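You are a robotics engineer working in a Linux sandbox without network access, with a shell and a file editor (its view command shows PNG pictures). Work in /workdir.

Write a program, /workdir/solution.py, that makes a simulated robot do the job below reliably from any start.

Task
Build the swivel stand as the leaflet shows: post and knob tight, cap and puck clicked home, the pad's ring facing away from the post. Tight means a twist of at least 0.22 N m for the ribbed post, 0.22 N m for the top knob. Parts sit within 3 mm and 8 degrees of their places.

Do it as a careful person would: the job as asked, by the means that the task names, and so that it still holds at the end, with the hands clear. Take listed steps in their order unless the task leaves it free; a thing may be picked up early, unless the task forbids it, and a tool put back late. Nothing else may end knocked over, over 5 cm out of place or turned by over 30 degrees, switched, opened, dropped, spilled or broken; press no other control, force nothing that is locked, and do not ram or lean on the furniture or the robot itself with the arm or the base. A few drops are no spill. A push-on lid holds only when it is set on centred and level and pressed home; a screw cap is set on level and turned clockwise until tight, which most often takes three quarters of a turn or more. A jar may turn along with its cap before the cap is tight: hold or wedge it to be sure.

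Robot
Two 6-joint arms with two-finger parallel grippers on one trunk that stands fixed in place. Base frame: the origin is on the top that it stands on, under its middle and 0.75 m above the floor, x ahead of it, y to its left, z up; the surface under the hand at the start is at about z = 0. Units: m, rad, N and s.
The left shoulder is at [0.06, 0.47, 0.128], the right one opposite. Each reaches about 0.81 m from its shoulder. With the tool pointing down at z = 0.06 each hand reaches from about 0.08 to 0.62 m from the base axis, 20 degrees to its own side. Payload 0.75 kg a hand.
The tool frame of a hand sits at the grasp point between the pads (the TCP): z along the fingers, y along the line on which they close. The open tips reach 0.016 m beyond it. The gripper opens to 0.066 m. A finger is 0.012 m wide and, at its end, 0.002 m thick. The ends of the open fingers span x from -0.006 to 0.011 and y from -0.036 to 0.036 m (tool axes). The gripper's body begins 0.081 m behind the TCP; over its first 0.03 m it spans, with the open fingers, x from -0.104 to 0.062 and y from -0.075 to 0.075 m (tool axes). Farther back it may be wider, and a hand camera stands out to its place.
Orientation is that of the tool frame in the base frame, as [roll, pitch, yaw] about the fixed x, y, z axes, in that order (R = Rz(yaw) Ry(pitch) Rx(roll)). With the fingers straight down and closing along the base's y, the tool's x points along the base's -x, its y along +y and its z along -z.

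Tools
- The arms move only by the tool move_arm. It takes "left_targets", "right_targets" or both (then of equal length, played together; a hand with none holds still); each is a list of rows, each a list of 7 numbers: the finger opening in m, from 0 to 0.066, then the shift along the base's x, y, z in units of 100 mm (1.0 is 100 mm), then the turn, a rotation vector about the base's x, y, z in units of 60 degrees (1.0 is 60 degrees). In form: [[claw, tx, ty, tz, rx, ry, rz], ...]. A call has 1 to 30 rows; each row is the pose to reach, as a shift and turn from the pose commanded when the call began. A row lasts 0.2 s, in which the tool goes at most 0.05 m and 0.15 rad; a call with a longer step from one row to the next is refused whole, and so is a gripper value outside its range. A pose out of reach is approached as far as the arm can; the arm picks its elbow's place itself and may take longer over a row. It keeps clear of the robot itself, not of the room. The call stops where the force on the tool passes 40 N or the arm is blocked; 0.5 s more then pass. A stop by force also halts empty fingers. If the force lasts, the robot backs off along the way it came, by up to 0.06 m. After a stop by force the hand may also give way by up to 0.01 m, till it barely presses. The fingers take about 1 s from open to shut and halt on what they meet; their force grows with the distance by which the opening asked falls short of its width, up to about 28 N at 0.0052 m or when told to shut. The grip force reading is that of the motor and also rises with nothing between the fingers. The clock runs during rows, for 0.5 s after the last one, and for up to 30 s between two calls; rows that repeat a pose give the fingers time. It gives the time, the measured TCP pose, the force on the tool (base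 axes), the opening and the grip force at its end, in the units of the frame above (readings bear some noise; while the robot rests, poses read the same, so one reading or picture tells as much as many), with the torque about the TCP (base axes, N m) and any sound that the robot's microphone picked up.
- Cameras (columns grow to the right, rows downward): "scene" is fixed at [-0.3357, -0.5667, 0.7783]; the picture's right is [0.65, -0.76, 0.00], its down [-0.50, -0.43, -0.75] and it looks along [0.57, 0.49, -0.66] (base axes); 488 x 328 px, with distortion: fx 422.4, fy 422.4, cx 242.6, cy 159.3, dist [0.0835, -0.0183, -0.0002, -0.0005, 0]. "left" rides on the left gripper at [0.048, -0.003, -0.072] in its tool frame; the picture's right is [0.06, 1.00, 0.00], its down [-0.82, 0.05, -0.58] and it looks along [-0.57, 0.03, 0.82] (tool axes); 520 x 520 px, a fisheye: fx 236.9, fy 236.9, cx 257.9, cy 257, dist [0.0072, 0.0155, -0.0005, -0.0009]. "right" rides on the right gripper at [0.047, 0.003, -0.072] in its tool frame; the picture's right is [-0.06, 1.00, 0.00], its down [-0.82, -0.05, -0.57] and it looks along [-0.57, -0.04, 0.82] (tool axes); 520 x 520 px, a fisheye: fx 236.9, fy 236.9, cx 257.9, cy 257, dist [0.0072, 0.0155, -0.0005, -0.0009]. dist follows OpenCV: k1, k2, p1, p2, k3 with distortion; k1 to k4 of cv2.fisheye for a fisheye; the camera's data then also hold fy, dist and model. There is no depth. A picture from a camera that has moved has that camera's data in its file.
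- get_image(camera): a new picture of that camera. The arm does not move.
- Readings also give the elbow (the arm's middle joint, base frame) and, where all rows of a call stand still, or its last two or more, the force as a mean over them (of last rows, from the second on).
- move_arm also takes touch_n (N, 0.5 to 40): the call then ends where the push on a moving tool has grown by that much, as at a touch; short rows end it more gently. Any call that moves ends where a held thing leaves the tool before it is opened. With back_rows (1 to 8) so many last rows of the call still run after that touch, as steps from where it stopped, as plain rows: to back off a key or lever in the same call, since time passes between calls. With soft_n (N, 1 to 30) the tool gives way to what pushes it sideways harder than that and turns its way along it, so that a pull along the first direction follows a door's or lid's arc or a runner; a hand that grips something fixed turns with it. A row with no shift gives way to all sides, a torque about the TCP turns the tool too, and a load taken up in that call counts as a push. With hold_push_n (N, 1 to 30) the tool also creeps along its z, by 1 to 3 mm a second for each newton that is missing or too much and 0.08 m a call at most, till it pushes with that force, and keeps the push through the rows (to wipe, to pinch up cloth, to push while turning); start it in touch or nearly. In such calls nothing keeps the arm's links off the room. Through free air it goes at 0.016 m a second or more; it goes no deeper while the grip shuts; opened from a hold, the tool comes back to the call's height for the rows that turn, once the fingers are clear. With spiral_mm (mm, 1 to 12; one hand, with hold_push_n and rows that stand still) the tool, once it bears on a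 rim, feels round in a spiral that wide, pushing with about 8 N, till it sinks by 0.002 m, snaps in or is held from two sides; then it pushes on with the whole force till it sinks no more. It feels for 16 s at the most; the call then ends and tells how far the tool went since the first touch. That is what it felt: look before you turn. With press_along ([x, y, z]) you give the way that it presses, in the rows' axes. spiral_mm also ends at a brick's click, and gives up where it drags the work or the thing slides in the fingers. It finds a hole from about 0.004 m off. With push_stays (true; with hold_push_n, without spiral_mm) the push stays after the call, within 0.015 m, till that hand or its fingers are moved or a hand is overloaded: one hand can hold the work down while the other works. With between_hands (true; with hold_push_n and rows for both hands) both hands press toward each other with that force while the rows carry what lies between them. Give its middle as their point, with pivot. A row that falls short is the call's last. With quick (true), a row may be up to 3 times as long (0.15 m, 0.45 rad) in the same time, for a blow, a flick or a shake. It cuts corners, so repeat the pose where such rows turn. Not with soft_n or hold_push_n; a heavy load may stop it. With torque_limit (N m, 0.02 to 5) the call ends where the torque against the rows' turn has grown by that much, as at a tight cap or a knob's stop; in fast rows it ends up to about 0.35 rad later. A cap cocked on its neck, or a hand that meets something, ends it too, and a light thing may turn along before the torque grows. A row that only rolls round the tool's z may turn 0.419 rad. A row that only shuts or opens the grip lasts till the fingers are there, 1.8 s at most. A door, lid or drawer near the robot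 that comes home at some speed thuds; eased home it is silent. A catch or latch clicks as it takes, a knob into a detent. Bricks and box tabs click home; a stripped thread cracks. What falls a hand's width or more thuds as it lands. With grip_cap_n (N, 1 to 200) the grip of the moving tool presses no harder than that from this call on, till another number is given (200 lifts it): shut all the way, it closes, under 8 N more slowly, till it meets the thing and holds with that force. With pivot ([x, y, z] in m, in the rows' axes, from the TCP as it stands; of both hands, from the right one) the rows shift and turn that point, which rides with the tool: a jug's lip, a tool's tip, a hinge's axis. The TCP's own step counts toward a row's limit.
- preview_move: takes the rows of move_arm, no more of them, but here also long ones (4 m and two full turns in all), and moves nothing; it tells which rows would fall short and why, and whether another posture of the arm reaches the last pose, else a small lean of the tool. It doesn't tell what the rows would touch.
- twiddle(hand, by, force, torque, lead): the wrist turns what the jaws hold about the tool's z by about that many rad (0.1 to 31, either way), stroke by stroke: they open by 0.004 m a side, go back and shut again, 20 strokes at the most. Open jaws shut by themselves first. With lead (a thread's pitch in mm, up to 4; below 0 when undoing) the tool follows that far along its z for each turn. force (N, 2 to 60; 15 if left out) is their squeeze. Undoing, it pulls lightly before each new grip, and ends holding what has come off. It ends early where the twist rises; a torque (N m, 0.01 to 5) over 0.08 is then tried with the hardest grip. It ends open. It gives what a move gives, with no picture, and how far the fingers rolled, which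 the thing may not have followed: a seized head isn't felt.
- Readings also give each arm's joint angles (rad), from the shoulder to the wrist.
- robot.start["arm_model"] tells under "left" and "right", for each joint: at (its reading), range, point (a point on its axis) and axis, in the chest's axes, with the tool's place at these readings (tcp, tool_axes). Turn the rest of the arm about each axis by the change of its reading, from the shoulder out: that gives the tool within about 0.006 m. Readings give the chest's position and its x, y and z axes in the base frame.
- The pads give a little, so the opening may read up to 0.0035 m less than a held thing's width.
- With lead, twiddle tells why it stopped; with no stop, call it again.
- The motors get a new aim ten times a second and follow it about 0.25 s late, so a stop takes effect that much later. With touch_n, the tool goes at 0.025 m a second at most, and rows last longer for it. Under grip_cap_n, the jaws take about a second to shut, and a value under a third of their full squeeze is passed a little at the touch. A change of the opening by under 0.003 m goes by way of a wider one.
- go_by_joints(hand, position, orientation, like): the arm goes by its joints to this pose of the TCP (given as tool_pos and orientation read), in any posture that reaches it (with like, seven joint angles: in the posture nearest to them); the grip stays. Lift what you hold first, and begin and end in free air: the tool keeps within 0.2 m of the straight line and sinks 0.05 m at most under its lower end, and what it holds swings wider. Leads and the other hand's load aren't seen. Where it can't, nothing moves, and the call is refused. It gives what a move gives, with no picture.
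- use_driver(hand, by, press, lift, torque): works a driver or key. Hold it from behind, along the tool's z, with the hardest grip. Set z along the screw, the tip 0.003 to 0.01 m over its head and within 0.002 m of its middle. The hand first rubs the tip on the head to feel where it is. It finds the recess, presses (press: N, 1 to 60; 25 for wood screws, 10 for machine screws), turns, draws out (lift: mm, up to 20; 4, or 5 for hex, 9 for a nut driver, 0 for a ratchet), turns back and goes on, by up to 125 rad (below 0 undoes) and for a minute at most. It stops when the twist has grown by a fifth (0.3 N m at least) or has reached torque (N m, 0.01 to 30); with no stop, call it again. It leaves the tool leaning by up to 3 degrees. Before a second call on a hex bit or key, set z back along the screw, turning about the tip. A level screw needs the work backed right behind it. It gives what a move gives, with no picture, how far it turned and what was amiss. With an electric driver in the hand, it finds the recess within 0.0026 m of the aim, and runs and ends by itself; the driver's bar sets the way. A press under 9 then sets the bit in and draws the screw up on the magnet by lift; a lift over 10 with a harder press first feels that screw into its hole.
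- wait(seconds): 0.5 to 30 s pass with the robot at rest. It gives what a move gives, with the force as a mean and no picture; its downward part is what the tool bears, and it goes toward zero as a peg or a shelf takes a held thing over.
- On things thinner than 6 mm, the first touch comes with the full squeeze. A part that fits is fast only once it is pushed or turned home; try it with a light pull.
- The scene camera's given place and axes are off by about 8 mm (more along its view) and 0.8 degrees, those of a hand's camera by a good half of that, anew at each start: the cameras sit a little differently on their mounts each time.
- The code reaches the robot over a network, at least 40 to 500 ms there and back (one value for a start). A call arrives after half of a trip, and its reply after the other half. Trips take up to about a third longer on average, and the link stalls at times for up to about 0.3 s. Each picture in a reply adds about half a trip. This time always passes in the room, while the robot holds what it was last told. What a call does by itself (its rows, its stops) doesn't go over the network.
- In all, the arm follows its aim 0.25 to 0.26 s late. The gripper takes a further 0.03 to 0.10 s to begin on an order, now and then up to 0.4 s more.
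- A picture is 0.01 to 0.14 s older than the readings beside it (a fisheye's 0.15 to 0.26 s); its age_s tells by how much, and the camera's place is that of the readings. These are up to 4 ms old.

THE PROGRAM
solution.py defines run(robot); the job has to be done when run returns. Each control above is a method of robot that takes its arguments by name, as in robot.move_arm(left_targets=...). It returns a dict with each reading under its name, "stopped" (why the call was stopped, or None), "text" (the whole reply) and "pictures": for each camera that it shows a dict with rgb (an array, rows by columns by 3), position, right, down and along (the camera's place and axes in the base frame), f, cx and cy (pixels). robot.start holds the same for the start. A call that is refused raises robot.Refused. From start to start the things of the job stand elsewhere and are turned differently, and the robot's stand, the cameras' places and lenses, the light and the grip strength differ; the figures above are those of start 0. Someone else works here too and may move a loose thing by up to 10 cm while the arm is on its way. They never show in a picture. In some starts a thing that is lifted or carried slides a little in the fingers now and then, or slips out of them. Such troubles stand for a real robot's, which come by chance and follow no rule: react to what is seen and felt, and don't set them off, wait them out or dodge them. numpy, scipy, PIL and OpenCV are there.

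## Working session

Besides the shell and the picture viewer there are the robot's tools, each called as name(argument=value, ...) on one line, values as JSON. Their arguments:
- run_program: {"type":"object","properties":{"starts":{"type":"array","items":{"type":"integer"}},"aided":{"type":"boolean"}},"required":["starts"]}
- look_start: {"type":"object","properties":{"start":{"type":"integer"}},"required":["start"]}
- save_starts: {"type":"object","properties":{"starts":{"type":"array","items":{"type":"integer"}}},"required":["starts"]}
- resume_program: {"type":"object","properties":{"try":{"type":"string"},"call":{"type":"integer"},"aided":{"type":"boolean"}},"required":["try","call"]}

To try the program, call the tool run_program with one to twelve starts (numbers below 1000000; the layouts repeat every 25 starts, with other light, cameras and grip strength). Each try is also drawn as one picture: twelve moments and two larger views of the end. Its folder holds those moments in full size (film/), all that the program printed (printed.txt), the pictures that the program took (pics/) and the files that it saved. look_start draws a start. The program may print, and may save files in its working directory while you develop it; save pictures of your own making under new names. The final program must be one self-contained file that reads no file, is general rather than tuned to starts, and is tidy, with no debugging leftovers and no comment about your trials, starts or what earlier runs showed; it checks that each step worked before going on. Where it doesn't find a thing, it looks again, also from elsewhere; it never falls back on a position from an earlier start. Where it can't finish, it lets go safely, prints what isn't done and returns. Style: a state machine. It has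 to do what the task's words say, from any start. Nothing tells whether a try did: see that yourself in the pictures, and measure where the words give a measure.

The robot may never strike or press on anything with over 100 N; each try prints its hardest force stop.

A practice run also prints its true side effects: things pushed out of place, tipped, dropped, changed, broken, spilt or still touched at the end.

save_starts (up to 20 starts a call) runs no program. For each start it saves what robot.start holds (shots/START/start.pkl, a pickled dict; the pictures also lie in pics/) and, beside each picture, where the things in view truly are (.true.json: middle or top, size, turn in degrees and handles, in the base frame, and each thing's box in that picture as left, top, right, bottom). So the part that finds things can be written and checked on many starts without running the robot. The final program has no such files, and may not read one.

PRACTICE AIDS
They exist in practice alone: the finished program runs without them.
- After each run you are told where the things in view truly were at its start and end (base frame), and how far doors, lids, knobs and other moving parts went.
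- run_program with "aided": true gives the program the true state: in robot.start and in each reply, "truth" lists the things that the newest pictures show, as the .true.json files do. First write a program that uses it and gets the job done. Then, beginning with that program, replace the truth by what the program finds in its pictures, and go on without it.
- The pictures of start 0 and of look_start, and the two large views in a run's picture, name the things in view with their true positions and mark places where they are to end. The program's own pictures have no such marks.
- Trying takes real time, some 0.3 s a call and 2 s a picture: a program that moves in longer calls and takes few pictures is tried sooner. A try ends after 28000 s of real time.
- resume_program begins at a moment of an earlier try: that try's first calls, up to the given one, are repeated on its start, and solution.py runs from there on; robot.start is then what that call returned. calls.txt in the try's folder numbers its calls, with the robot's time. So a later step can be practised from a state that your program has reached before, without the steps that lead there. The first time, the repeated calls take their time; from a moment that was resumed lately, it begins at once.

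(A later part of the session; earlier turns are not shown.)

```bash
cd /workdir; wc -l src/*.py dev.py tmp/mock2.py; cat src/a_base.py
```

```text
   160 src/a_base.py
   145 src/b_shapes.py
   273 src/c_vision.py
   231 src/d_arm.py
   237 src/e_world.py
   131 src/f_find.py
   222 src/g_plan.py
   368 src/h_task.py
   222 src/i_job.py
   129 dev.py
    17 tmp/mock2.py
  2135 total
import itertools
from dataclasses import dataclass, field, replace
from functools import cached_property, lru_cache

import cv2
import numpy as np
from scipy.optimize import linear_sum_assignment
from scipy.spatial.transform import Rotation

MM = 1e-3
DEG = np.pi / 180
HANDS = ("left", "right")
OPEN = 0.066
UP = np.array([0.0, 0.0, 1.0])
DOWN = np.diag([-1.0, 1.0, -1.0])


# ---------------------------------------------------------------- poses

def rx(a):
    c, s = np.cos(a), np.sin(a)
    return np.array([[1.0, 0, 0], [0, c, -s], [0, s, c]])


def ry(a):
    c, s = np.cos(a), np.sin(a)
    return np.array([[c, 0, s], [0, 1.0, 0], [-s, 0, c]])


def rz(a):
    c, s = np.cos(a), np.sin(a)
    return np.array([[c, -s, 0], [s, c, 0], [0, 0, 1.0]])


def turn(vector):
    return cv2.Rodrigues(np.array(vector, float))[0]


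def turn_vector(R):
    return Rotation.from_matrix(R).as_rotvec()


def pose(p=(0, 0, 0), R=None):
    T = np.eye(4)
    T[:3, 3] = p
    if R is not None:
        T[:3, :3] = R
    return T


def inverse(T):
    return pose(-T[:3, 3] @ T[:3, :3], T[:3, :3].T)


def apply(T, points):
    return np.asarray(points) @ T[:3, :3].T + T[:3, 3]


def shifted(T, shift):
    return pose(T[:3, 3] + shift, T[:3, :3])


def nudged(T, twist):
    """T shifted by twist[:3] and turned about its own origin by twist[3:], in base axes."""
    return pose(T[:3, 3] + twist[:3], turn(twist[3:]) @ T[:3, :3])


def twist_between(A, B):
    """The twist that nudges A onto B."""
    return np.r_[B[:3, 3] - A[:3, 3], turn_vector(B[:3, :3] @ A[:3, :3].T)]


def skew(v):
    return np.array([[0.0, -v[2], v[1]], [v[2], 0, -v[0]], [-v[1], v[0], 0]])


def adjoint(T):
    """Turns a twist in the frame T into one about the base's origin."""
    A = np.kron(np.eye(2), T[:3, :3])
    A[:3, 3:] = skew(T[:3, 3]) @ T[:3, :3]
    return A


def yaw_of(T):
    return np.arctan2(T[1, 0] - T[0, 1], T[0, 0] + T[1, 1])


def standing(T):
    """The upright pose on the table under T."""
    return pose(T[:3, 3] * [1, 1, 0], rz(yaw_of(T)))


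def tilt_of(T):
    return np.arccos(min(1.0, abs(T[2, 2])))


def wrap(a, period=2 * np.pi):
    return (a + period / 2) % period - period / 2


def norm(v):
    return np.sqrt((np.asarray(v) ** 2).sum(-1))


def unit(v):
    return v / np.maximum(norm(v), 1e-12)[..., None]


def cross(a, b):
    return a[..., [1, 2, 0]] * b[..., [2, 0, 1]] - a[..., [2, 0, 1]] * b[..., [1, 2, 0]]


# ---------------------------------------------------------------- kinematics

SIDE = {"left": -1.0, "right": 1.0}
SHOULDER = {"left": np.array([0.06, 0.47, 0.128]), "right": np.array([0.06, -0.47, 0.128])}
UPPER_ARM, FOREARM, WRIST_TO_TCP, ELBOW_SET = 0.30588, 0.3, 0.19974, 0.1959
JOINT_MIN = np.array([-2.9, -1.7, 0.42, -1.5, 0.4, -2.97])
JOINT_MAX = np.array([2.9, 1.17, 3.02, 1.5, 2.14, 2.97])


def joint_axes(hand, q):
    """The tool pose, and each joint's axis and a point on it."""
    s, shoulder = SIDE[hand], SHOULDER[hand]
    waist = rz(s * q[0])
    elbow = shoulder + (waist @ ry(q[1] + ELBOW_SET))[:, 2] * UPPER_ARM
    forearm = waist @ ry(q[1] + q[2]) @ rz(s * q[3])
    wrist = elbow + forearm[:, 2] * FOREARM
    R = forearm @ ry(q[4]) @ rz(s * q[5])
    axes = np.array([s * UP, waist[:, 1], waist[:, 1], s * forearm[:, 2], forearm[:, 1], s * R[:, 2]])
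    return pose(wrist + R[:, 2] * WRIST_TO_TCP, R), axes, np.array([shoulder] * 2 + [elbow] + [wrist] * 3)


def forward(hand, q):
    return joint_axes(hand, q)[0]


def jacobian(hand, q):
    T, axes, points = joint_axes(hand, q)
    return np.vstack([cross(axes, T[:3, 3] - points).T, axes.T])


def joints_for(hand, T):
    """Elbow-up joint angles; the elbow is straight where T is too far away."""
    s = SIDE[hand]
    wrist = T[:3, 3] - T[:3, 2] * WRIST_TO_TCP - SHOULDER[hand]
    heading = np.arctan2(wrist[1], wrist[0])
    span = np.clip(norm(wrist), 0.02, UPPER_ARM + FOREARM - 1e-6)
    slope = np.arctan2(norm(wrist[:2]), wrist[2])
    upper = slope - np.arccos((UPPER_ARM ** 2 + span ** 2 - FOREARM ** 2) / (2 * UPPER_ARM * span)) - ELBOW_SET
    fore = slope + np.arccos((FOREARM ** 2 + span ** 2 - UPPER_ARM ** 2) / (2 * FOREARM * span))
    M = (rz(heading) @ ry(fore)).T @ T[:3, :3]
    return np.array([s * heading, upper, fore - upper, s * np.arctan2(M[1, 2], M[0, 2]),
                     np.arccos(np.clip(M[2, 2], -1, 1)), s * np.arctan2(M[2, 1], -M[2, 0])])


def joint_margin(hand, T):
    """How far (rad) the tightest joint is from its limit; below zero T is out of reach."""
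    q = joints_for(hand, T)
    return min((q - JOINT_MIN).min(), (JOINT_MAX - q).min())
```

```bash
cd /workdir; cat src/d_arm.py
```

```text
# ---------------------------------------------------------------- arms

SLACK = np.array([4.0, 12.5, 6, 3, 3.5, 6]) * 1e-3
STIFFNESS = np.array([120.0, 210, 190, 25, 50, 20])
SHOULDER_ONLY = np.eye(6)[1]
TOUCH = 8.5
ROW_SHIFT, ROW_TURN, ROW_ROLL, MAX_ROWS = 0.046, 0.138, 0.38, 30


class Setback(Exception):
    """A step did not go as planned; the state machine looks again and tries anew."""


def camera_pose(picture):
    u, _, v = np.linalg.svd(np.stack([picture["right"], picture["down"], picture["along"]], 1))
    return pose(picture["position"], u @ v)


class Arm:
    """One arm: its readings, the errors between them and the truth, and the play that friction causes."""
    kind, parent, anchored, hover, heard = "arm", None, False, 0.0, ""

    def __init__(self, robot, hand):
        self.robot, self.hand, self.slot = robot, hand, None
        self.offsets, self.drift, self.base = np.zeros(6), np.zeros(6), np.eye(4)
        self.read(robot.start)
        picture = robot.start["pictures"][hand]
        self.mount = find_mount(picture, inverse(forward(hand, self.q)) @ camera_pose(picture), self.width)
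        self.lens = Lens(picture)
        self.view = free_view(self.lens, self.mount, OPEN, picture["rgb"].shape[:2])
        self.aim, self.opening = self.q.copy(), OPEN
        self.bias, self.slack = np.zeros(6), SLACK.copy()

    # ---- from readings to the truth

    def true_pose(self, q):
        return self.base @ forward(self.hand, q + self.offsets + self.drift)

    def joints(self, T):
        """The joint readings at which the tool truly is at T."""
        return joints_for(self.hand, inverse(self.base) @ T) - self.offsets - self.drift

    def margin(self, T):
        """How far (rad) the tightest joint is from its limit; below zero T is out of reach."""
        q = self.joints(T)
        return min((q - JOINT_MIN).min(), (JOINT_MAX - q).min())

    def effect(self, q=None):
        _, axes, points = joint_axes(self.hand, (self.q if q is None else q) + self.offsets + self.drift)
        joints = adjoint(self.base) @ np.vstack([cross(points, axes).T, axes.T])
        return np.hstack([joints, joints, adjoint(self.base @ pose(SHOULDER[self.hand]))])

    def correct(self, step):
        shoulder = SHOULDER[self.hand]
        self.offsets, self.drift = self.offsets + step[:6], self.drift + step[6:12]
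        self.base = self.base @ pose(shoulder + step[12:15], turn(step[15:])) @ pose(-shoulder)
        self.T = self.true_pose(self.q)

    def read(self, reply):
        R = Rotation.from_euler("xyz", reply[f"{self.hand}_orientation"]).as_matrix()
        self.reply, self.width = reply, reply[f"{self.hand}_grip_width"]
        self.heard += str(reply.get("heard") or "")
        self.q = joints_for(self.hand, pose(reply[f"{self.hand}_tool_pos"], R))
        self.T = self.true_pose(self.q)

    def photograph(self):
        reply = self.robot.get_image(camera=self.hand)
        self.heard += str(reply.get("heard") or "")
        return Photo(reply["pictures"][self.hand]["rgb"], self)

    # ---- moving

    def timed(self, aims, pace):
        """Rows of joint angles along a polyline of aims, eased at both ends."""
        aims = np.vstack([self.aim, aims])
        poses = [forward(self.hand, aim) for aim in aims]
        steps = np.array([twist_between(a, b) for a, b in zip(poses, poses[1:])])
        times = np.r_[0, np.cumsum(np.maximum(norm(steps[:, :3]) / ROW_SHIFT, norm(steps[:, 3:]) / ROW_TURN) + 1e-9)]
        speeds = np.ones(1)
        while speeds.sum() * 0.2 * pace < times[-1]:
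            ramp = np.arange(len(speeds) + 1)
            speeds = np.minimum(1 + 2 * np.minimum(ramp, ramp[::-1]), 5)
        marks = np.cumsum(speeds) / speeds.sum() * times[-1]
        return list(np.stack([np.interp(marks, times, column) for column in aims.T], 1))

    def play(self, rows):
        for first in range(0, len(rows), MAX_ROWS):
            start, part = forward(self.hand, self.aim), rows[first:first + MAX_ROWS]
            twists = np.array([twist_between(start, forward(self.hand, aim)) for aim in part])
            targets = np.c_[np.full(len(part), self.opening), twists[:, :3] * 10, twists[:, 3:] / (60 * DEG)]
            self.read(self.robot.move_arm(**{f"{self.hand}_targets": targets.tolist()}))
            self.aim = part[-1].copy()
            if self.reply["stopped"] or f"{self.hand} hand out of reach" in self.reply["text"]:
                self.aim, self.anchored = self.q + self.bias, False
                raise Setback(f"the {self.hand} arm {self.reply['stopped'] or 'fell short'}")

    def follow(self, path, pace=1.0, free=True):
        """Take the joints through the path, each led by its friction. In free air that lead is then learnt
        from where they got to, and taken off again so that they don't creep."""
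        start, place, aim, aims = self.q, self.q, self.aim, []
        heading = np.zeros(6)
        for q in path:
            moves = abs(q - place) > (1e-6 if q is path[-1] else 0.003)
            heading = np.where(moves, np.sign(q - place), heading)
            lead = self.bias + heading * self.slack
            if not aims:
                aims.append(np.where(moves, place + lead, aim))
            place, aim = np.where(moves, q, place), np.where(moves, q + lead, aim)
            aims.append(aim)
        self.play(self.timed(aims, pace) + ([aim, aim, aim - heading * self.slack] if free else [aim]))
        if free and self.reply[f"{self.hand}_force"][2] > TOUCH:
            raise Setback(f"the {self.hand} hand rests on something")
        if free:
            surprise, long_way = (place - self.q) * abs(heading), min(1.0, abs(self.q - start).max() / 0.3)
            self.bias += surprise * (0.4 + 0.6 * long_way)
            self.slack = np.clip(self.slack + heading * surprise * 0.4 * (1 - long_way), 0.3 * SLACK, 2.2 * SLACK)

    def line(self, q, T):
        """Joint angles along the straight way from the posture q to the pose T."""
        goal = self.joints(T)
        unrolled = [self.true_pose(np.r_[end[:5], 0]) for end in (q, goal)]
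        twist = twist_between(*unrolled)
        count = int(max(norm(twist[:3]) / 0.02, norm(twist[3:]) / 0.1, abs(goal[5] - q[5]) / 0.15)) + 1
        return [np.r_[self.joints(nudged(unrolled[0], share * twist))[:5], q[5] + share * (goal[5] - q[5])]
                for share in np.arange(1, count + 1) / count]

    def go(self, *poses, pace=1.0, free=True):
        path = [self.q]
        for T in poses:
            path += self.line(path[-1], T)
        self.follow(path[1:], pace, free)

    def trim(self, q, T, point, level, exact=()):
        """The joint steps from q that bring a point of the tool to its place at T. Each joint that moves
        lands a little off, so as few as will do are moved."""
        now = self.true_pose(q)
        here = pose(apply(now, point), now[:3, :3])
        weights = 1 / np.array([0.2 * MM, 0.2 * MM, level, 0.008, 0.008, 0.008])
        J = weights[:, None] * (adjoint(pose(-here[:3, 3])) @ self.effect(q)[:, :6])
        error = weights * twist_between(here, pose(apply(T, point), T[:3, :3]))
        loaded = np.clip((self.aim - self.q - self.bias) / self.slack, -1, 1)
        rough, choices = np.isin(range(6), exact, invert=True), []
        for used in itertools.product((0, 1), repeat=6):
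            if any(used * rough):
                step = np.linalg.lstsq(J * used, error, rcond=1e-9)[0] * used
                scatter = used * rough * norm(J.T) * (0.5e-3 + 0.06 * self.slack * abs(np.sign(step) - loaded))
                choices.append((norm(J @ step - error) ** 2 + norm(scatter) ** 2, step))
        return min(choices, key=lambda choice: choice[0])[1]

    def is_at(self, q, T, point, within, level):
        now = self.true_pose(q)
        error = apply(now, point) - apply(T, point)
        return norm(error[:2]) < within and abs(error[2]) < level and norm(twist_between(now, T)[3:]) < 0.02

    def settle(self, T, point, within, level):
        for _ in range(6):
            if self.is_at(self.q, T, point, within, level):
                return
            self.follow([self.q + self.trim(self.q, T, point, level * 0.2 * MM / within)])

    def swung(self, q, point, height):
        """The posture in which the shoulder alone has brought a point of the tool to that height."""
        for _ in range(3):
            place = apply(self.true_pose(q), point)
            q = q + SHOULDER_ONLY * (place[2] - height) / norm(place[:2] - SHOULDER[self.hand][:2])
        return q

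    def approach(self, T, point, height):
        """Go straight to that height above T, on the arc along which the shoulder swings down to it."""
        self.go(self.true_pose(self.swung(self.joints(T), point, apply(T, point)[2] + height)), pace=0.4)

    def swing_down(self, point, height):
        """Lower by one joint, so that the way is the same however friction delays it."""
        self.follow([self.swung(self.q, point, height)], pace=0.15, free=False)

    def swing_on(self, point, height):
        """Carry on a swing down; as the joint is already led by its friction, the way is exact."""
        aim = self.aim + self.swung(self.q, point, height) - self.q
        self.play(self.timed([aim], 0.15) + [aim])

    def swing_up(self, point, height):
        for _ in range(5):
            if apply(self.T, point)[2] < height:
                self.follow([self.swung(self.q, point, height + 3 * MM)], pace=0.3)

    def line_up(self, T, point, within):
        """Trim the other joints until a swing of the shoulder will bring the point to its place at T."""
        level = apply(T, point)[2]
        for attempt in range(8):
            self.swing_up(point, level + 2 * MM)
            q = self.swung(self.q, point, level)
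            if self.is_at(q, T, point, within * (1 + attempt / 6), MM):
                return
            step = self.trim(q, T, point, 0.2 * MM, exact=[1]) * (1 - SHOULDER_ONLY)
            sink = apply(self.T, point)[2] - apply(self.true_pose(self.q + step), point)[2]
            if abs(sink) > 8 * MM or abs(step).max() > 0.05:
                self.approach(T, point, 7 * MM)
            else:
                self.swing_up(point, level + MM + sink)
                self.follow([self.q + step])

    def press(self, force):
        """Push straight down on what the hand rests on, with about that force and no other load."""
        roll = self.aim[5]
        aim = self.q + self.bias - jacobian(self.hand, self.q + self.offsets)[2] * force / STIFFNESS
        self.play(self.timed([np.r_[aim[:5], roll if force else aim[5]]], 0.3))

    @property
    def roll(self):
        """The wrist's angle, clockwise from above."""
        return SIDE[self.hand] * self.aim[5]

    def roll_to(self, angle, pace=1.0):
        """Turn the wrist alone; gives the torque (N m) that then holds it back."""
        count = int(abs(angle - self.roll) / (ROW_ROLL * pace)) + 1
        self.play(np.linspace(self.aim, np.r_[self.aim[:5], SIDE[self.hand] * angle], count + 1)[1:])
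        return self.reply[f"{self.hand}_torque"][2]

    def open_to(self, opening):
        self.opening = float(np.clip(opening, 0, OPEN))
        self.play([self.aim] * 2)

    def anchor(self):
        """Command the present pose outright, so that the aim is known exactly."""
        T = forward(self.hand, self.aim)
        self.read(self.robot.go_by_joints(hand=self.hand, position=T[:3, 3].tolist(),
                                          orientation=Rotation.from_matrix(T[:3, :3]).as_euler("xyz").tolist(),
                                          like=np.insert(self.aim, 2, 0).tolist()))
        self.anchored = True
```

```bash
cd /workdir; cat src/g_plan.py
```

```text
# ---------------------------------------------------------------- the leaflet's steps

ANY_TURN = tuple(range(0, 360, 15))
LEANS = (0, 10, -10, 20, -20, 30, -30, 40, -40)


@dataclass(frozen=True)
class Grip:
    """How a part is held: the finger tips' place on it and its width there (mm), and the hand's headings.
    Some grips will only do for carrying it, not for fitting it."""
    tips: tuple
    width: float
    headings: tuple = ANY_TURN
    most_lean: float = 40
    fits: bool = True

    @property
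    def opening(self):
        return min(OPEN, (self.width + 20) * MM)

    def tool(self, heading, lean, screw=False):
        """The tool's pose in the part's frame; what is to be screwed is held on the wrist's axis."""
        rise = 5 * (np.cos(lean * DEG) + abs(np.sin(lean * DEG)))
        pinch = pose((np.array(self.tips) + rise * UP) * MM, rz(heading * DEG) @ ry(-lean * DEG) @ DOWN)
        return pinch @ pose((0 if screw else -3 * MM, 0, -11 * MM))


GRIPS = {
    "plate": [Grip((0, 0, 26), 21.5)], "slug": [Grip((0, 0, 6.5), 27)], "cover": [Grip((0, 0, 27), 40, most_lean=30)],
    "trim": [Grip((0, 0, 2), 41)], "post": [Grip((0, 0, 20), 38)], "glide": [Grip((0, 0, 2), 38)],
    "collar": [Grip((0, 0, 6), 47, (5, 95, 185, 275))], "knob": [Grip((0, 0, 4), 37.5)],
    "cradle": [Grip((0, 0, 16), 35.5)], "puck": [Grip((0, 0, 5.5), 27.5)], "cap": [Grip((0, 0, 2.5), 17.5)],
    "link": [Grip((0, 0, 4), 21, (0, 180))] + [Grip((x, 0, 4), 17, (0, 180), fits=False) for x in (-45, -72)],
    "socket": [Grip((0, 0, 22), 20, (0, 180)), Grip((0, 0, 22), 31.5, (90, 270))],
    "pad": [Grip((0, 0, 103), 7.5, (0, 180))],
}
# The stand is carried by the topmost thing that is fixed to its plate, once the named part is on.
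STAND_GRIPS = {"knob": Grip((0, 0, 127), 37.5), "post": Grip((0, 0, 123), 6.5), "cover": Grip((0, 0, 49), 6.5)}


@dataclass(eq=False)
class Step:
    """A part goes onto its carrier from above. Sizes in mm: its seat there, and the heights above the seat
    at which it has to find its way onto a pin or into a hole. A frail carrier must not be pushed on."""
    name: str
    kind: str
    carrier: str
    seat: tuple
    entries: tuple
    turns: tuple = ANY_TURN
    fixing: str = "rests"
    frail: bool = False
    body: Body = None
    done: bool = False
    moves: int = 0
    setbacks: int = 0

    def nearest_seat(self, local):
        """The right pose on the carrier that is nearest to the given one."""
        yaws = [yaw_of(local)] if self.turns == ANY_TURN else np.array(self.turns) * DEG
        return pose(np.array(self.seat) * MM, rz(min(yaws, key=lambda yaw: abs(wrap(yaw - yaw_of(local))))))

    def sits(self, above=2.5):
        """Whether the part is square on its seat, or at most that many mm above it."""
        if not (self.body and self.body.parent and self.body.parent.kind == self.carrier):
            return False
        error = twist_between(self.nearest_seat(self.body.local), self.body.local)
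        return norm(error[:2]) < 2.5 * MM and error[2] < above * MM and norm(error[3:]) < 7 * DEG


def leaflet_steps():
    return [Step(f"slug {k + 1}", "slug", "plate", (*at, 8), (4.5,)) for k, at in enumerate(POCKETS)] + [
        Step("cover", "cover", "plate", (0, 0, 5), (55, 24)),
        Step("trim ring", "trim", "plate", (0, 0, 39), (21, 6.5)),
        Step("post", "post", "plate", (0, 0, 47), (13,), fixing="screws"),
        Step("lower glide ring", "glide", "post", (0, 0, 40), (46, 32)),
        Step("collar", "collar", "post", (0, 0, 48), (38, 24)),
        Step("upper glide ring", "glide", "post", (0, 0, 66), (20, 6)),
        Step("knob", "knob", "post", (0, 0, 73.7), (12.5,), fixing="screws"),
        Step("cradle", "cradle", "collar", (*ROUND_PIN, 10), (13,)),
        Step("link", "link", "collar", (*SQUARE_PIN, 10.3), (24, 15), turns=(0,)),
        Step("puck", "puck", "cradle", (0, 0, 21.5), (4,), fixing="clicks"),
        Step("cap", "cap", "collar", (*SQUARE_PIN, 26.3), (8,), fixing="clicks"),
        Step("socket", "socket", "link", (*LINK_PIN, 16), (11,), turns=(0, 180), frail=True),
        Step("pad", "pad", "socket", (0, 0, 14), (22,), turns=(0,), frail=True)]


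PAD_IN_HOLDER = Step("pad", "pad", "holder", (0, 0, 7), (21,), turns=(0, 180))


# ---------------------------------------------------------------- keeping clear of things

WALL_X, WALL_Y = 0.705, 0.612
PASSING, CLOSE = 14 * MM, 2.5 * MM


def lattice(low, high, step):
    """Points on the surface of a box, from mm."""
    axes = [np.linspace(a, b, int(np.ceil((b - a) / step)) + 1) for a, b in zip(low, high)]
    points = np.array(list(itertools.product(*axes)))
    return points[(np.isclose(points, low) | np.isclose(points, high)).any(1)] * MM


HAND_BODY = np.vstack([lattice((-45, -80, -125), (66, 80, -76), 23), lattice((-130, -40, -160), (-45, 40, -76), 23),
                       lattice((30, -22, -76), (72, 22, -54), 22), lattice((-50, -50, -250), (50, 50, -150), 50)])
FINGER_BODY = np.array([(x, y, 16 - back) for back in (0, 5, 11, 18, 26, 36, 48, 62, 78)
                        for x in np.linspace(-1.5 - 0.37 * back, 9 + 0.22 * back, 3)
                        for y in (0, min(2.5 + 0.47 * back, 40))]) * MM


def hand_points(opening):
    return np.vstack([HAND_BODY] + [finger_points(FINGER_BODY, opening, side) for side in (1, -1)])


def surface_points(solids):
    return np.vstack([s.points(np.c_[rim, np.full(len(rim), level), np.zeros(len(rim))])[0]
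                      for s in solids for rim in [s.rim(0.012)] for level in (0, 1)])


def clearance(points, bodies, far=0.05):
    """The least distance from the points to the bodies, the walls, the mast and the arms' feet."""
    least = min(far, WALL_X - points[:, 0].max(), WALL_Y - points[:, 1].max())
    low, high = points.min(0) - far, points.max(0) + far
    for body in bodies + FURNITURE:
        T = body.T
        box_corners = apply(T, body.corners)
        first, last = box_corners.min(0), box_corners.max(0)
        if (first < high).all() and (last > low).all():
            near = points[((points > first - far) & (points < last + far)).all(1)]
            for solid in body.solids:
                least = solid.distance(apply(inverse(T @ solid.frame), near)).min(initial=least)
    return least


FURNITURE = [Body("mast", [disc(56, 0, 30, DARK), disc(32, 0, 1000, DARK)], pose())] + [
    Body("foot", [box((102, 102), 75, 0, 20, DARK), disc(72, 0, 170, DARK)], pose(SHOULDER[hand] * [1, 1, 0])) for hand in HANDS]


def posture_margin(arm, q):
    """Below zero where a joint is beyond its limit or the upper arm leans back too near the wall."""
    corner = SHOULDER[arm.hand] + rz(SIDE[arm.hand] * q[0])[:, 0] * 0.3 * np.sin(q[1])
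    return min((q - JOINT_MIN).min(), (JOINT_MAX - q).min(), 10 * (WALL_Y - 0.065 - corner[1]))


def pose_cost(arm, T, rise, points, obstacles, reserve=1.0):
    """How awkward it is to come down from that far above onto the pose T; infinite where it can't be done
    with some reach and room in reserve."""
    postures = [arm.joints(shifted(T, height * UP)) for height in (0, rise)]
    margin = min(posture_margin(arm, q) for q in postures)
    if margin < 0.06 * min(reserve, 1):
        return np.inf
    swept = np.array([apply(T, points) + height * UP for height in np.arange(0, rise + 0.01, 0.015)])
    tips, rest = (clearance(np.vstack(swept[:, (points[:, 2] > -3 * MM) == tip]), obstacles, 0.02) for tip in (True, False))
    if min(tips, rest) < CLOSE * reserve or swept[..., 2].min() < 0:
        return np.inf
    return (0.25 * abs(postures[0][5]) + abs(postures[0][3]) + 6 * max(0, 0.35 - margin)
            + 120 * max(0, 0.01 - tips) + 1e4 * (0.02 - rest) ** 2)


def viewpoint(arm, place, hands, bodies):
    """A pose from which the arm's camera sees the place well from the side, clear of the other hand at each
    of its stations; None if there is none."""
    spots = place + np.array(list(itertools.product((-15, 15), (-15, 15), (-10, 20)))) * MM
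    ahead, best, least = place - SHOULDER[arm.hand], None, np.inf
    for distance, swing, slope in itertools.product(np.arange(0.15, 0.34, 0.03), range(-75, 76, 15), (20, 35)):
        facing = rz(np.arctan2(ahead[1], ahead[0]) + swing * DEG)
        eye = place - distance * (facing @ ry(slope * DEG))[:, 0]
        cost = 20 * distance + 0.01 * (slope + abs(swing)) + (facing[:, 0] @ hands[0].T[:3, 0]) ** 2
        if cost < least:
            cost += 3 * (cast(bodies, eye, unit(spots - eye))[0] < norm(spots - eye) - 0.04).mean()
        for lean, roll in itertools.product((10, 25, 40), range(-90, 91, 30)) if cost < least else ():
            T = pose(eye, facing @ ry(-lean * DEG) @ DOWN @ rz(roll * DEG)) @ pose(-arm.mount[:3, 3])
            sights = unit(apply(inverse(T @ arm.mount), np.vstack([spots, place * [1, 1, 0]])))
            shown = sample(arm.view, arm.lens.project(sights), cv2.INTER_NEAREST) * (sights[:, 2] > 0.5)
            if shown.mean() > 0.7 and posture_margin(arm, arm.joints(T)) > 0.06:
                points = hand_points(OPEN)
                total = cost + 6 * (1 - shown.mean()) + 0.5 * pose_cost(arm, shifted(T, -0.02 * UP), 0.06, points, bodies, 8)
                if total < least and clearance(apply(T, points), hands) > 0.035:
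                    best, least = T, total
    return best


def hand_pose(hand, x, y, z, heading, lean=0):
    """A pose of the left hand with the fingers down, or its mirror image for the right."""
    return pose((x, -SIDE[hand] * y, z), rz(-SIDE[hand] * heading * DEG) @ ry(-lean * DEG) @ DOWN)


def find_route(arm, goal, points, obstacles, floor):
    """Joint angles along a way to the goal on which the points of the hand stay clear, or None. Ways that
    cross the table above the height floor are preferred."""
    start, dice = arm.T, np.random.default_rng(0)
    wanted = min([PASSING] + [clearance(apply(T, points), obstacles) - MM for T in (start, goal)])
    least_margin = min(0, posture_margin(arm, arm.q))

    def raised(T, height):
        return shifted(T, max(0, height - T[2, 3]) * UP)

    def detour():
        share, bearing, reach = dice.uniform(), dice.uniform(0, 1.5), dice.uniform(0.28, 0.48)
        via = hand_pose(arm.hand, 0.06 + reach * np.cos(bearing), 0.47 - reach * np.sin(bearing), dice.uniform(0.08, 0.3), -bearing / DEG)
        roll = SIDE[arm.hand] * (share * arm.q[5] + (1 - share) * arm.joints(goal)[5])
        return [shifted(start, dice.choice([0, 0.04, 0.1]) * UP), via @ pose(R=rz(roll)),
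                shifted(goal, dice.choice([0, 0.04, 0.1]) * UP), goal]

    def length(way):
        places = np.array([T[:3, 3] for T in [start] + way])
        legs, too_low = np.diff(places, axis=0), np.minimum(places[1:, 2], places[:-1, 2]) < floor + hang
        return norm(legs).sum() + 0.05 * len(way) + (too_low & (norm(legs[:, :2]) > 0.03)).any()

    hang = start[2, 3] - apply(start, points)[:, 2].min()
    ways = [[raised(start, z), raised(goal, z), goal] for z in np.arange(min(start[2, 3], goal[2, 3]), 0.32, 0.02)]
    for way in sorted(ways + [detour() for _ in range(250)], key=length):
        path = [arm.q]
        for T in way:
            path += arm.line(path[-1], T)
        if min(posture_margin(arm, q) for q in path) >= least_margin:
            swept = np.vstack([apply(arm.true_pose(q), points) for q in path])
            if swept[:, 2].min() > min(0.008, apply(start, points)[:, 2].min() - MM) and clearance(swept, obstacles, PASSING) >= wanted:
                return path[1:]
    return None
```

```bash
cd /workdir; cat src/h_task.py
```

```text
# ---------------------------------------------------------------- handling parts

PARK = (0.33, 0.47, 0.24, 0)
VIEWS = ((0.20, 0.10, 0.21, -80), (0.31, 0.04, 0.2, -50), (0.42, 0.13, 0.21, 0, 8), (0.45, 0.28, 0.21, -60),
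         (0.47, 0.42, 0.21, 10, 8), (0.30, 0.42, 0.21, 60), (0.33, 0.22, 0.22, 0), (0.19, 0.19, 0.2, -50, -8))
HOVER, CRUISE, DAB = 15 * MM, 0.1, 4 * MM
TIGHT, LONGEST_THREAD = 0.33, 50
PLAY = {"collar": spread(0.4, 2.5, 0.5, 0.7), "cradle": spread(0.4, 0, 0.5, 1.2),
        "link": spread(0.4, 2, 0.5, 1.5), "socket": spread(0.4, 2, 0.5, 1.5)}
HAND_SOLIDS = [box((98, 80), 0, -160, -76, DARK, at=(-32, 0)), box((30, 45), 0, -76, -20, DARK),
               box((50, 50), 0, -250, -160, DARK)]
ROLLING_HAND = [disc(136, -160, -76, DARK)]


@dataclass
class Move:
    """A part, the arm that takes it with the tool's pose on it, where it lay and where it may end."""
    body: Body
    arm: Arm
    grip: Grip
    tool: np.ndarray
    origin: np.ndarray
    goals: list
    step: Step = None
    seat: np.ndarray = None
    eyes: tuple = ()
    tries: int = 0

    def held_well(self):
        """Whether the part still lies in the fingers as it should for being fitted."""
        error = twist_between(inverse(self.tool), self.body.local)
        if self.step.fixing == "screws":
            return norm(error[3:5]) < 3.5 * DEG and norm(error[:2]) < 3 * MM
        return norm(error[3:5]) < 13 * DEG


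def collar_headings(place):
    """The collar's turns at which the right arm reaches the parts that go onto it."""
    away = place - SHOULDER["right"]
    return np.arctan2(away[1], away[0]) - np.array([90, 75]) * DEG


def top_of(body):
    return apply(body.T, body.corners)[:, 2].max()


class Fitter:
    """What the two hands can do with the parts."""

    def __init__(self, robot):
        self.arms = [Arm(robot, hand) for hand in HANDS]
        self.world, self.clues = World(self.arms), []

    def part(self, kind):
        return next((body for body in self.world.bodies if body.kind == kind), None)

    def held(self, arm):
        return next((body for body in self.world.bodies if body.parent is arm), None)

    def others(self, body):
        return self.world.without([body])

    def mate(self, arm):
        return self.arms[arm is self.arms[0]]

    def grips(self, body):
        carried = [other.kind for other in self.world.group(body) if other is not body]
        return next(([grip] for kind, grip in STAND_GRIPS.items() if kind in carried), GRIPS[body.kind])

    def locate(self, bodies, photos, least):
        """Seek the bodies in the photos; tells whether any was found."""
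        world = self.world
        found = Search(world.without(world.missed()), photos).find([world.lumped(body) for body in bodies], least)
        for k, T in found.items():
            world.put(bodies[k], None, T, spread(4, 4))
        return bool(found)

    def photograph(self, arm):
        photo, mate = arm.photograph(), self.mate(arm)
        for points in [HAND_BODY] + [finger_points(FINGER_BODY, mate.width, side) for side in (1, -1)]:
            photo.blank_out(apply(mate.T, points))
        return photo

    def look(self, *arms, guesses=None):
        """Take a photo with each arm, and seek in them whatever is missed; gives each body's agreement."""
        world, photos = self.world, [self.photograph(arm) for arm in arms]
        seen = world.absorb(photos, guesses)
        self.clues = self.clues[-2:] + photos if world.missed() else []
        if self.clues and self.locate(world.missed(), self.clues, 0.58):
            return world.absorb(photos, guesses)
        return seen

    def jog_stand(self):
        """Allow for what a touch may have done to the stand."""
        self.world.loosen(self.part("plate"), spread(0.5, 0.5))
        for step in self.steps:
            if step.done:
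                play = PLAY.get(step.kind, spread(0.4, 0, 0.5, 0.4))
                self.world.rattle(step.body, step.nearest_seat(step.body.local), play)

    def stow_pad(self, pad):
        """Take the pad to be in its holder; that is looked at before it is gripped."""
        self.world.put(pad, self.part("holder"), pose(np.array(PAD_IN_HOLDER.seat) * MM), spread(1, 1, 0.3, 1.5))

    def hears(self, sound):
        """Whether the sound was heard since this was last asked."""
        heard = any(sound in arm.heard for arm in self.arms)
        for arm in self.arms:
            arm.heard = arm.heard.replace(sound, "")
        return heard

    def travel(self, arm, goal, opening=None):
        if not arm.anchored:
            arm.anchor()
        load, points, floor = self.held(arm), hand_points(max(arm.width, opening or 0)), CRUISE
        if load:
            points = np.vstack([points, apply(load.local, surface_points(self.world.lumped(load).solids))])
            floor = max([top_of(self.world.lumped(body)) + PASSING for body in self.world.missed()], default=0)
        obstacles = self.others(load) + [Body("hand", HAND_SOLIDS, self.mate(arm).T)]
        path = find_route(arm, goal, points, obstacles, floor)
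        if path is None:
            raise Setback(f"the {arm.hand} arm finds no free way")
        arm.opening, arm.hover = arm.opening if opening is None else opening, 0.0
        arm.follow(path)
        arm.hover = goal[2, 3]

    def withdraw(self, arm):
        """Rise straight to the height at which the hand arrived."""
        arm.go(shifted(arm.T, max(arm.hover - arm.T[2, 3], HOVER) * UP), pace=0.5)

    def get_clear(self, arm):
        """After a setback: note a lost part, open the fingers unless they hold one, and rise."""
        load = self.held(arm)
        arm.press(0)
        if load and arm.width < 2.5 * MM:
            (self.stow_pad if load.kind == "pad" else self.world.lose)(load)
        if not arm.opening and not self.held(arm):
            arm.open_to(arm.width + 12 * MM)
        if arm.T[2, 3] < (arm.hover or 0.19) - 8 * MM:
            self.withdraw(arm)

    def park(self, arm):
        home = hand_pose(arm.hand, *PARK)
        if norm(arm.T[:3, 3] - home[:3, 3]) > 0.04:
            self.travel(arm, home)

    def goals(self, step):
        seat = self.part(step.carrier).T @ pose(np.array(step.seat) * MM)
        turns = collar_headings(seat[:3, 3]) - yaw_of(seat) if step.kind == "collar" else np.array(step.turns) * DEG
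        return [seat @ pose(R=rz(a)) for a in turns]

    def rise(self, step):
        """How far above its seat a part arrives: clear of its carrier, and of the knob beside it."""
        carrier, knob = self.part(step.carrier), self.part("knob")
        tops = [top_of(body) for body in (carrier, knob) if body is carrier or body.parent and body is not step.body]
        return max(max(tops) - apply(carrier.T, np.array(step.seat) * MM)[2], step.entries[0] * MM) + HOVER

    def stand_goals(self, site):
        plate, collar = self.part("plate"), self.part("collar")
        if not collar.rests_on(plate):
            return upright_at([site])
        return [pose(site, rz(a + yaw_of(plate.T) - yaw_of(collar.T))) for a in collar_headings(site)]

    def plan_move(self, body, goals, step=None):
        """The best arm and grip for taking the body to one of the goals, or None."""
        screw, rise = bool(step) and step.fixing == "screws", self.rise(step) if step else HOVER
        obstacles, best, least = self.others(body), None, np.inf
        beside = obstacles + [other for other in self.world.group(body) if other.kind not in (body.kind, "post", "knob")]
        for lean, grip, arm in itertools.product((0,) if screw else LEANS, self.grips(body), self.arms):
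            if abs(lean) > grip.most_lean or step and not grip.fits or least < 0.06 * abs(lean) + 0.3:
                continue
            wide, narrow, known = hand_points(grip.opening), hand_points((grip.width + 8) * MM), {}
            for heading in grip.headings:
                tool = grip.tool(heading, lean, screw)
                cost = pose_cost(arm, body.T @ tool, 0.04, wide, beside) + 0.06 * abs(lean)
                for goal in goals if cost < least else ():
                    key = ((goal @ tool).round(3) + 0.0).tobytes()
                    if key not in known:
                        known[key] = pose_cost(arm, shifted(goal @ tool, 3 * MM * UP), rise, narrow, obstacles)
                    if cost + known[key] < least:
                        best, least = Move(body, arm, grip, tool, body.T, goals, step), cost + known[key]
        return best

    def grasp(self, move):
        arm, body, grip, tool = move.arm, move.body, move.grip, move.tool
        self.park(self.mate(arm))
        rise = top_of(self.world.lumped(body)) - apply(body.T, np.array(grip.tips) * MM)[2] + HOVER
        if body.parent:
            rise = max(rise, top_of(body.parent) - body.T[2, 3] + HOVER)
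        self.travel(arm, shifted(body.T @ tool, rise * UP), grip.opening)
        self.world.loosen(body, spread(2, 2))
        seen = self.look(arm)[body] > SEEN
        if not seen and not body.parent:
            self.world.lose(body)
        if not seen or norm((body.T - move.origin)[:3, 3]) > 0.012:
            raise Setback(f"the {body.kind} is not where it was")
        arm.settle(shifted(body.T @ tool, rise * UP), PINCH, 5 * MM, 10 * MM)
        arm.approach(body.T @ tool, PINCH, 6 * MM)
        arm.line_up(body.T @ tool, PINCH, 1.2 * MM)
        arm.swing_down(PINCH, apply(body.T @ tool, PINCH)[2])
        arm.open_to(0)
        note("pick", body.kind, arm.hand, "lean", tilt_of(tool) / DEG, "width", arm.width, "off", twist_between(inverse(tool), inverse(arm.T) @ body.T) * 1e3)  # DEV
        if abs(arm.width - grip.width * MM) > 4.5 * MM:
            raise Setback(f"the fingers missed the {body.kind}")

    def lift(self, move):
        arm, body = move.arm, move.body
        local, wanted, tips = inverse(arm.T) @ body.T, inverse(move.tool), np.array(move.grip.tips) * MM
        between_pads = shifted(wanted, (apply(local, tips) - apply(wanted, tips)) * [1, 0, 1])
        self.world.put(body, arm, between_pads, spread(1, 2, 0.7, 1.5))
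        self.withdraw(arm)
        seen = self.look(arm)
        note("   in hand", seen.get(body), twist_between(wanted, body.local) * 1e3)  # DEV
        if seen[body] < 0.25:
            raise Setback(f"the {body.kind} is not seen in the fingers")

    def best_goal(self, arm, body, goals, rise):
        points, obstacles = hand_points(arm.width + 8 * MM), self.others(body)
        costs = [pose_cost(arm, shifted(goal @ inverse(body.local), 5 * MM * UP), rise - 5 * MM, points, obstacles, 0) for goal in goals]
        if not np.isfinite(min(costs)):
            raise Setback(f"the {body.kind} can't be brought to its place as it is held")
        return goals[np.argmin(costs)]

    def release(self, arm, body, parent, local):
        arm.press(0)
        arm.open_to(arm.width + 12 * MM)
        self.world.put(body, parent, local, spread(0.7, 2, 1, 1) if parent else spread(2, 3))
        arm.hover = arm.T[2, 3] + top_of(self.world.lumped(body)) + HOVER - apply(arm.T, FINGER_BODY)[:, 2].min()
        self.jog_stand()
        self.withdraw(arm)

    def set_down(self, arm, body, goals):
        goal = self.best_goal(arm, body, goals, HOVER)
        self.travel(arm, shifted(goal @ inverse(body.local), 0.02 * UP))
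        self.world.loosen(body, 2 * SLIP)
        self.look(arm)
        arm.go(shifted(goal @ inverse(body.local), -2.5 * MM * UP), pace=0.25, free=False)
        self.release(arm, body, None, standing(body.T))
        self.look(arm)

    def tool_at(self, move, height):
        """The tool's pose when the held part is that far above its seat."""
        return shifted(self.part(move.step.carrier).T @ move.seat @ inverse(move.body.local), height * UP)

    def offset(self, move):
        return (move.body.T - self.part(move.step.carrier).T @ move.seat)[:3, 3]

    def bring(self, move):
        """Take the part above its seat, and the other hand to where it can watch from the side."""
        arm, step, mate = move.arm, move.step, self.mate(move.arm)
        rise = self.rise(step)
        goal = self.best_goal(arm, move.body, self.goals(step), rise)
        move.seat = inverse(self.part(step.carrier).T) @ goal
        hands = [Body("hand", HAND_SOLIDS, self.tool_at(move, height)) for height in (0, rise)]
        if step.fixing == "screws":
            hands.append(Body("hand", ROLLING_HAND, hands[0].T))
        if clearance(apply(mate.T, HAND_BODY), hands) < 0.025:
            self.park(mate)
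        self.travel(arm, self.tool_at(move, rise))
        view = viewpoint(mate, goal[:3, 3] + step.entries[-1] * MM * UP, hands, self.others(move.body))
        move.eyes = (arm,) if view is None else (arm, mate)
        if view is not None:
            self.travel(mate, view, OPEN)
            note("   watch", (apply(view, mate.mount[:3, 3]) - goal[:3, 3]) * 1e3, mate.q)  # DEV

    def observe(self, move, slip):
        """Look at the held part and its carrier, and make sure that it can still go on."""
        body, carrier = move.body, self.part(move.step.carrier)
        self.jog_stand()
        self.world.loosen(body, slip * SLIP)
        seen = self.look(*move.eyes)
        note("      look", seen[body], seen[carrier], self.offset(move) * 1e3, truth_offset(body, carrier))  # DEV
        if seen[carrier] < 0.2 or norm(self.offset(move)[:2]) > 0.015:
            raise Setback(f"the {carrier.kind} is not where it was")
        if seen[body] < 0.2 or not move.held_well():
            raise Setback(f"the {body.kind} has shifted in the fingers")
        self.best_goal(move.arm, body, [carrier.T @ move.seat], self.offset(move)[2] + HOVER)

    def find_entry(self, move, entry, within):
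        """Dab the part down, round about where its way in should be, until it sinks below that height."""
        arm, body = move.arm, move.body
        arm.approach(self.tool_at(move, entry), body.local[:3, 3], min(7 * MM, self.offset(move)[2] - entry))
        arm.line_up(self.tool_at(move, entry), body.local[:3, 3], 3 * within)
        self.observe(move, 0.5)
        for attempt in range(10):
            foot, aside = body.local[:3, 3], 0.45 * MM * np.sqrt(max(0, attempt - 1)) * rz(2.4 * attempt)[:, 0]
            aim = shifted(self.tool_at(move, entry), aside)
            arm.line_up(aim, foot, within)
            arm.swing_down(foot, apply(aim, foot)[2] + 1.5 * MM)
            before = self.offset(move)  # DEV
            arm.swing_on(foot, apply(aim, foot)[2] - DAB)
            note("   peck", before * 1e3, self.offset(move) * 1e3, "entry", entry * 1e3, "F", arm.reply[arm.hand + "_force"])  # DEV
            self.observe(move, 0.7)
            if self.offset(move)[2] < entry - DAB / 2:
                return
        raise Setback(f"the {move.step.name} does not go on")

    def insert(self, move):
        arm, body, step = move.arm, move.body, move.step
        self.observe(move, 2.5)
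        arm.settle(self.tool_at(move, self.offset(move)[2]), body.local[:3, 3], 4 * MM, 10 * MM)
        for entry in step.entries:
            self.find_entry(move, entry * MM, (0.4 if entry == step.entries[-1] else 1.2) * MM)
        if step.frail:
            arm.swing_on(body.local[:3, 3], body.T[2, 3] - self.offset(move)[2] + 2.5 * MM)
            self.observe(move, 1)
        elif step.entries[-1] > 5:
            arm.go(self.tool_at(move, -3 * MM), pace=0.2, free=False)
        note("   down", self.offset(move) * 1e3, "F", arm.reply[arm.hand + "_force"])  # DEV
        if step.fixing == "rests" and self.offset(move)[2] > max(6, step.entries[-1] / 2) * MM:
            raise Setback(f"the {step.name} sticks on its way down")

    def free_rolls(self, arm, body):
        """The least and the most that the wrist can roll to where it is."""
        points, obstacles, ends = np.vstack([HAND_BODY]), self.others(body), []
        for way in (-1, 1):
            angle = arm.roll
            while way * angle < 2.6 and clearance(apply(arm.T @ pose(R=rz(angle + way * 0.1 - arm.roll)), points), obstacles) > 0.01:
                angle += way * 0.1
            ends.append(angle)
        return ends

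    def stroke(self, arm, last, running):
        """Roll clockwise under a light push; tells whether the twist grew to tight over the running ones.
        For the last twist a harder push keeps the stand from turning along."""
        arm.press(9)
        while arm.roll < last - 0.01:
            free, torque = np.median(running), arm.roll_to(min(arm.roll + 0.375, last))
            note("      roll", arm.roll, torque, arm.T[:3, 3] * 1e3, arm.reply[arm.hand + "_force"], true_of("plate", 0)[2], true_of("collar", 0)[2])  # DEV
            running.append(min(torque, 0.15))
            if torque > free + 0.15:
                arm.press(21)
                torques = [torque]
                while len(torques) < 12 and arm.roll < last + 0.2 and torques[-1] > free + 0.1:
                    torques.append(arm.roll_to(arm.roll + 0.05))
                    if len(torques) > 3 and np.mean(torques[-3:]) > free + TIGHT:
                        note("      twist", torques, true_of("plate", 0)[2], arm.reply[arm.hand + "_force"])  # DEV
                        return True
                note("      twist", torques, true_of("plate", 0)[2], arm.reply[arm.hand + "_force"])  # DEV
        return False

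    def screw(self, move):
        """Turn the part down its thread, stroke by stroke, until it is tight."""
        arm, body, carrier = move.arm, move.body, self.part(move.step.carrier)
        world, plate, running = self.world, self.part("plate"), [0.1]
        first, last = self.free_rolls(arm, body)
        above = arm.T[2, 3] - body.T[2, 3]
        for _ in range(int(LONGEST_THREAD / max(last - first, 1)) + 2):
            height = arm.T[2, 3] - above - (carrier.T @ move.seat)[2, 3]
            world.put(body, carrier, shifted(move.seat, height * UP), spread(0.3, 0, 1))
            before, tight = arm.T, self.stroke(arm, last, running)
            arm.press(0)
            moved = (arm.T - before)[:3, 3]
            plate.local, body.local = shifted(plate.local, moved * [1, 1, 0]), shifted(body.local, moved * UP)
            world.loosen(plate, spread(2, 3))
            note("   stroke", height * 1e3, moved * 1e3, true_of(body.kind, 0))  # DEV
            if tight:
                return
            arm.open_to(arm.width + 12 * MM)
            arm.roll_to(first)
            if not self.look(*move.eyes)[plate] > SEEN:
                raise Setback("the stand has moved")
            upright = rz(yaw_of(arm.T[:3, :3] @ DOWN)) @ DOWN
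            arm.settle(pose(body.T[:3, 3] + above * UP, upright), np.zeros(3), 0.8 * MM, 1.5 * MM)
            arm.open_to(0)
        raise Setback(f"the {body.kind} does not come tight")
```

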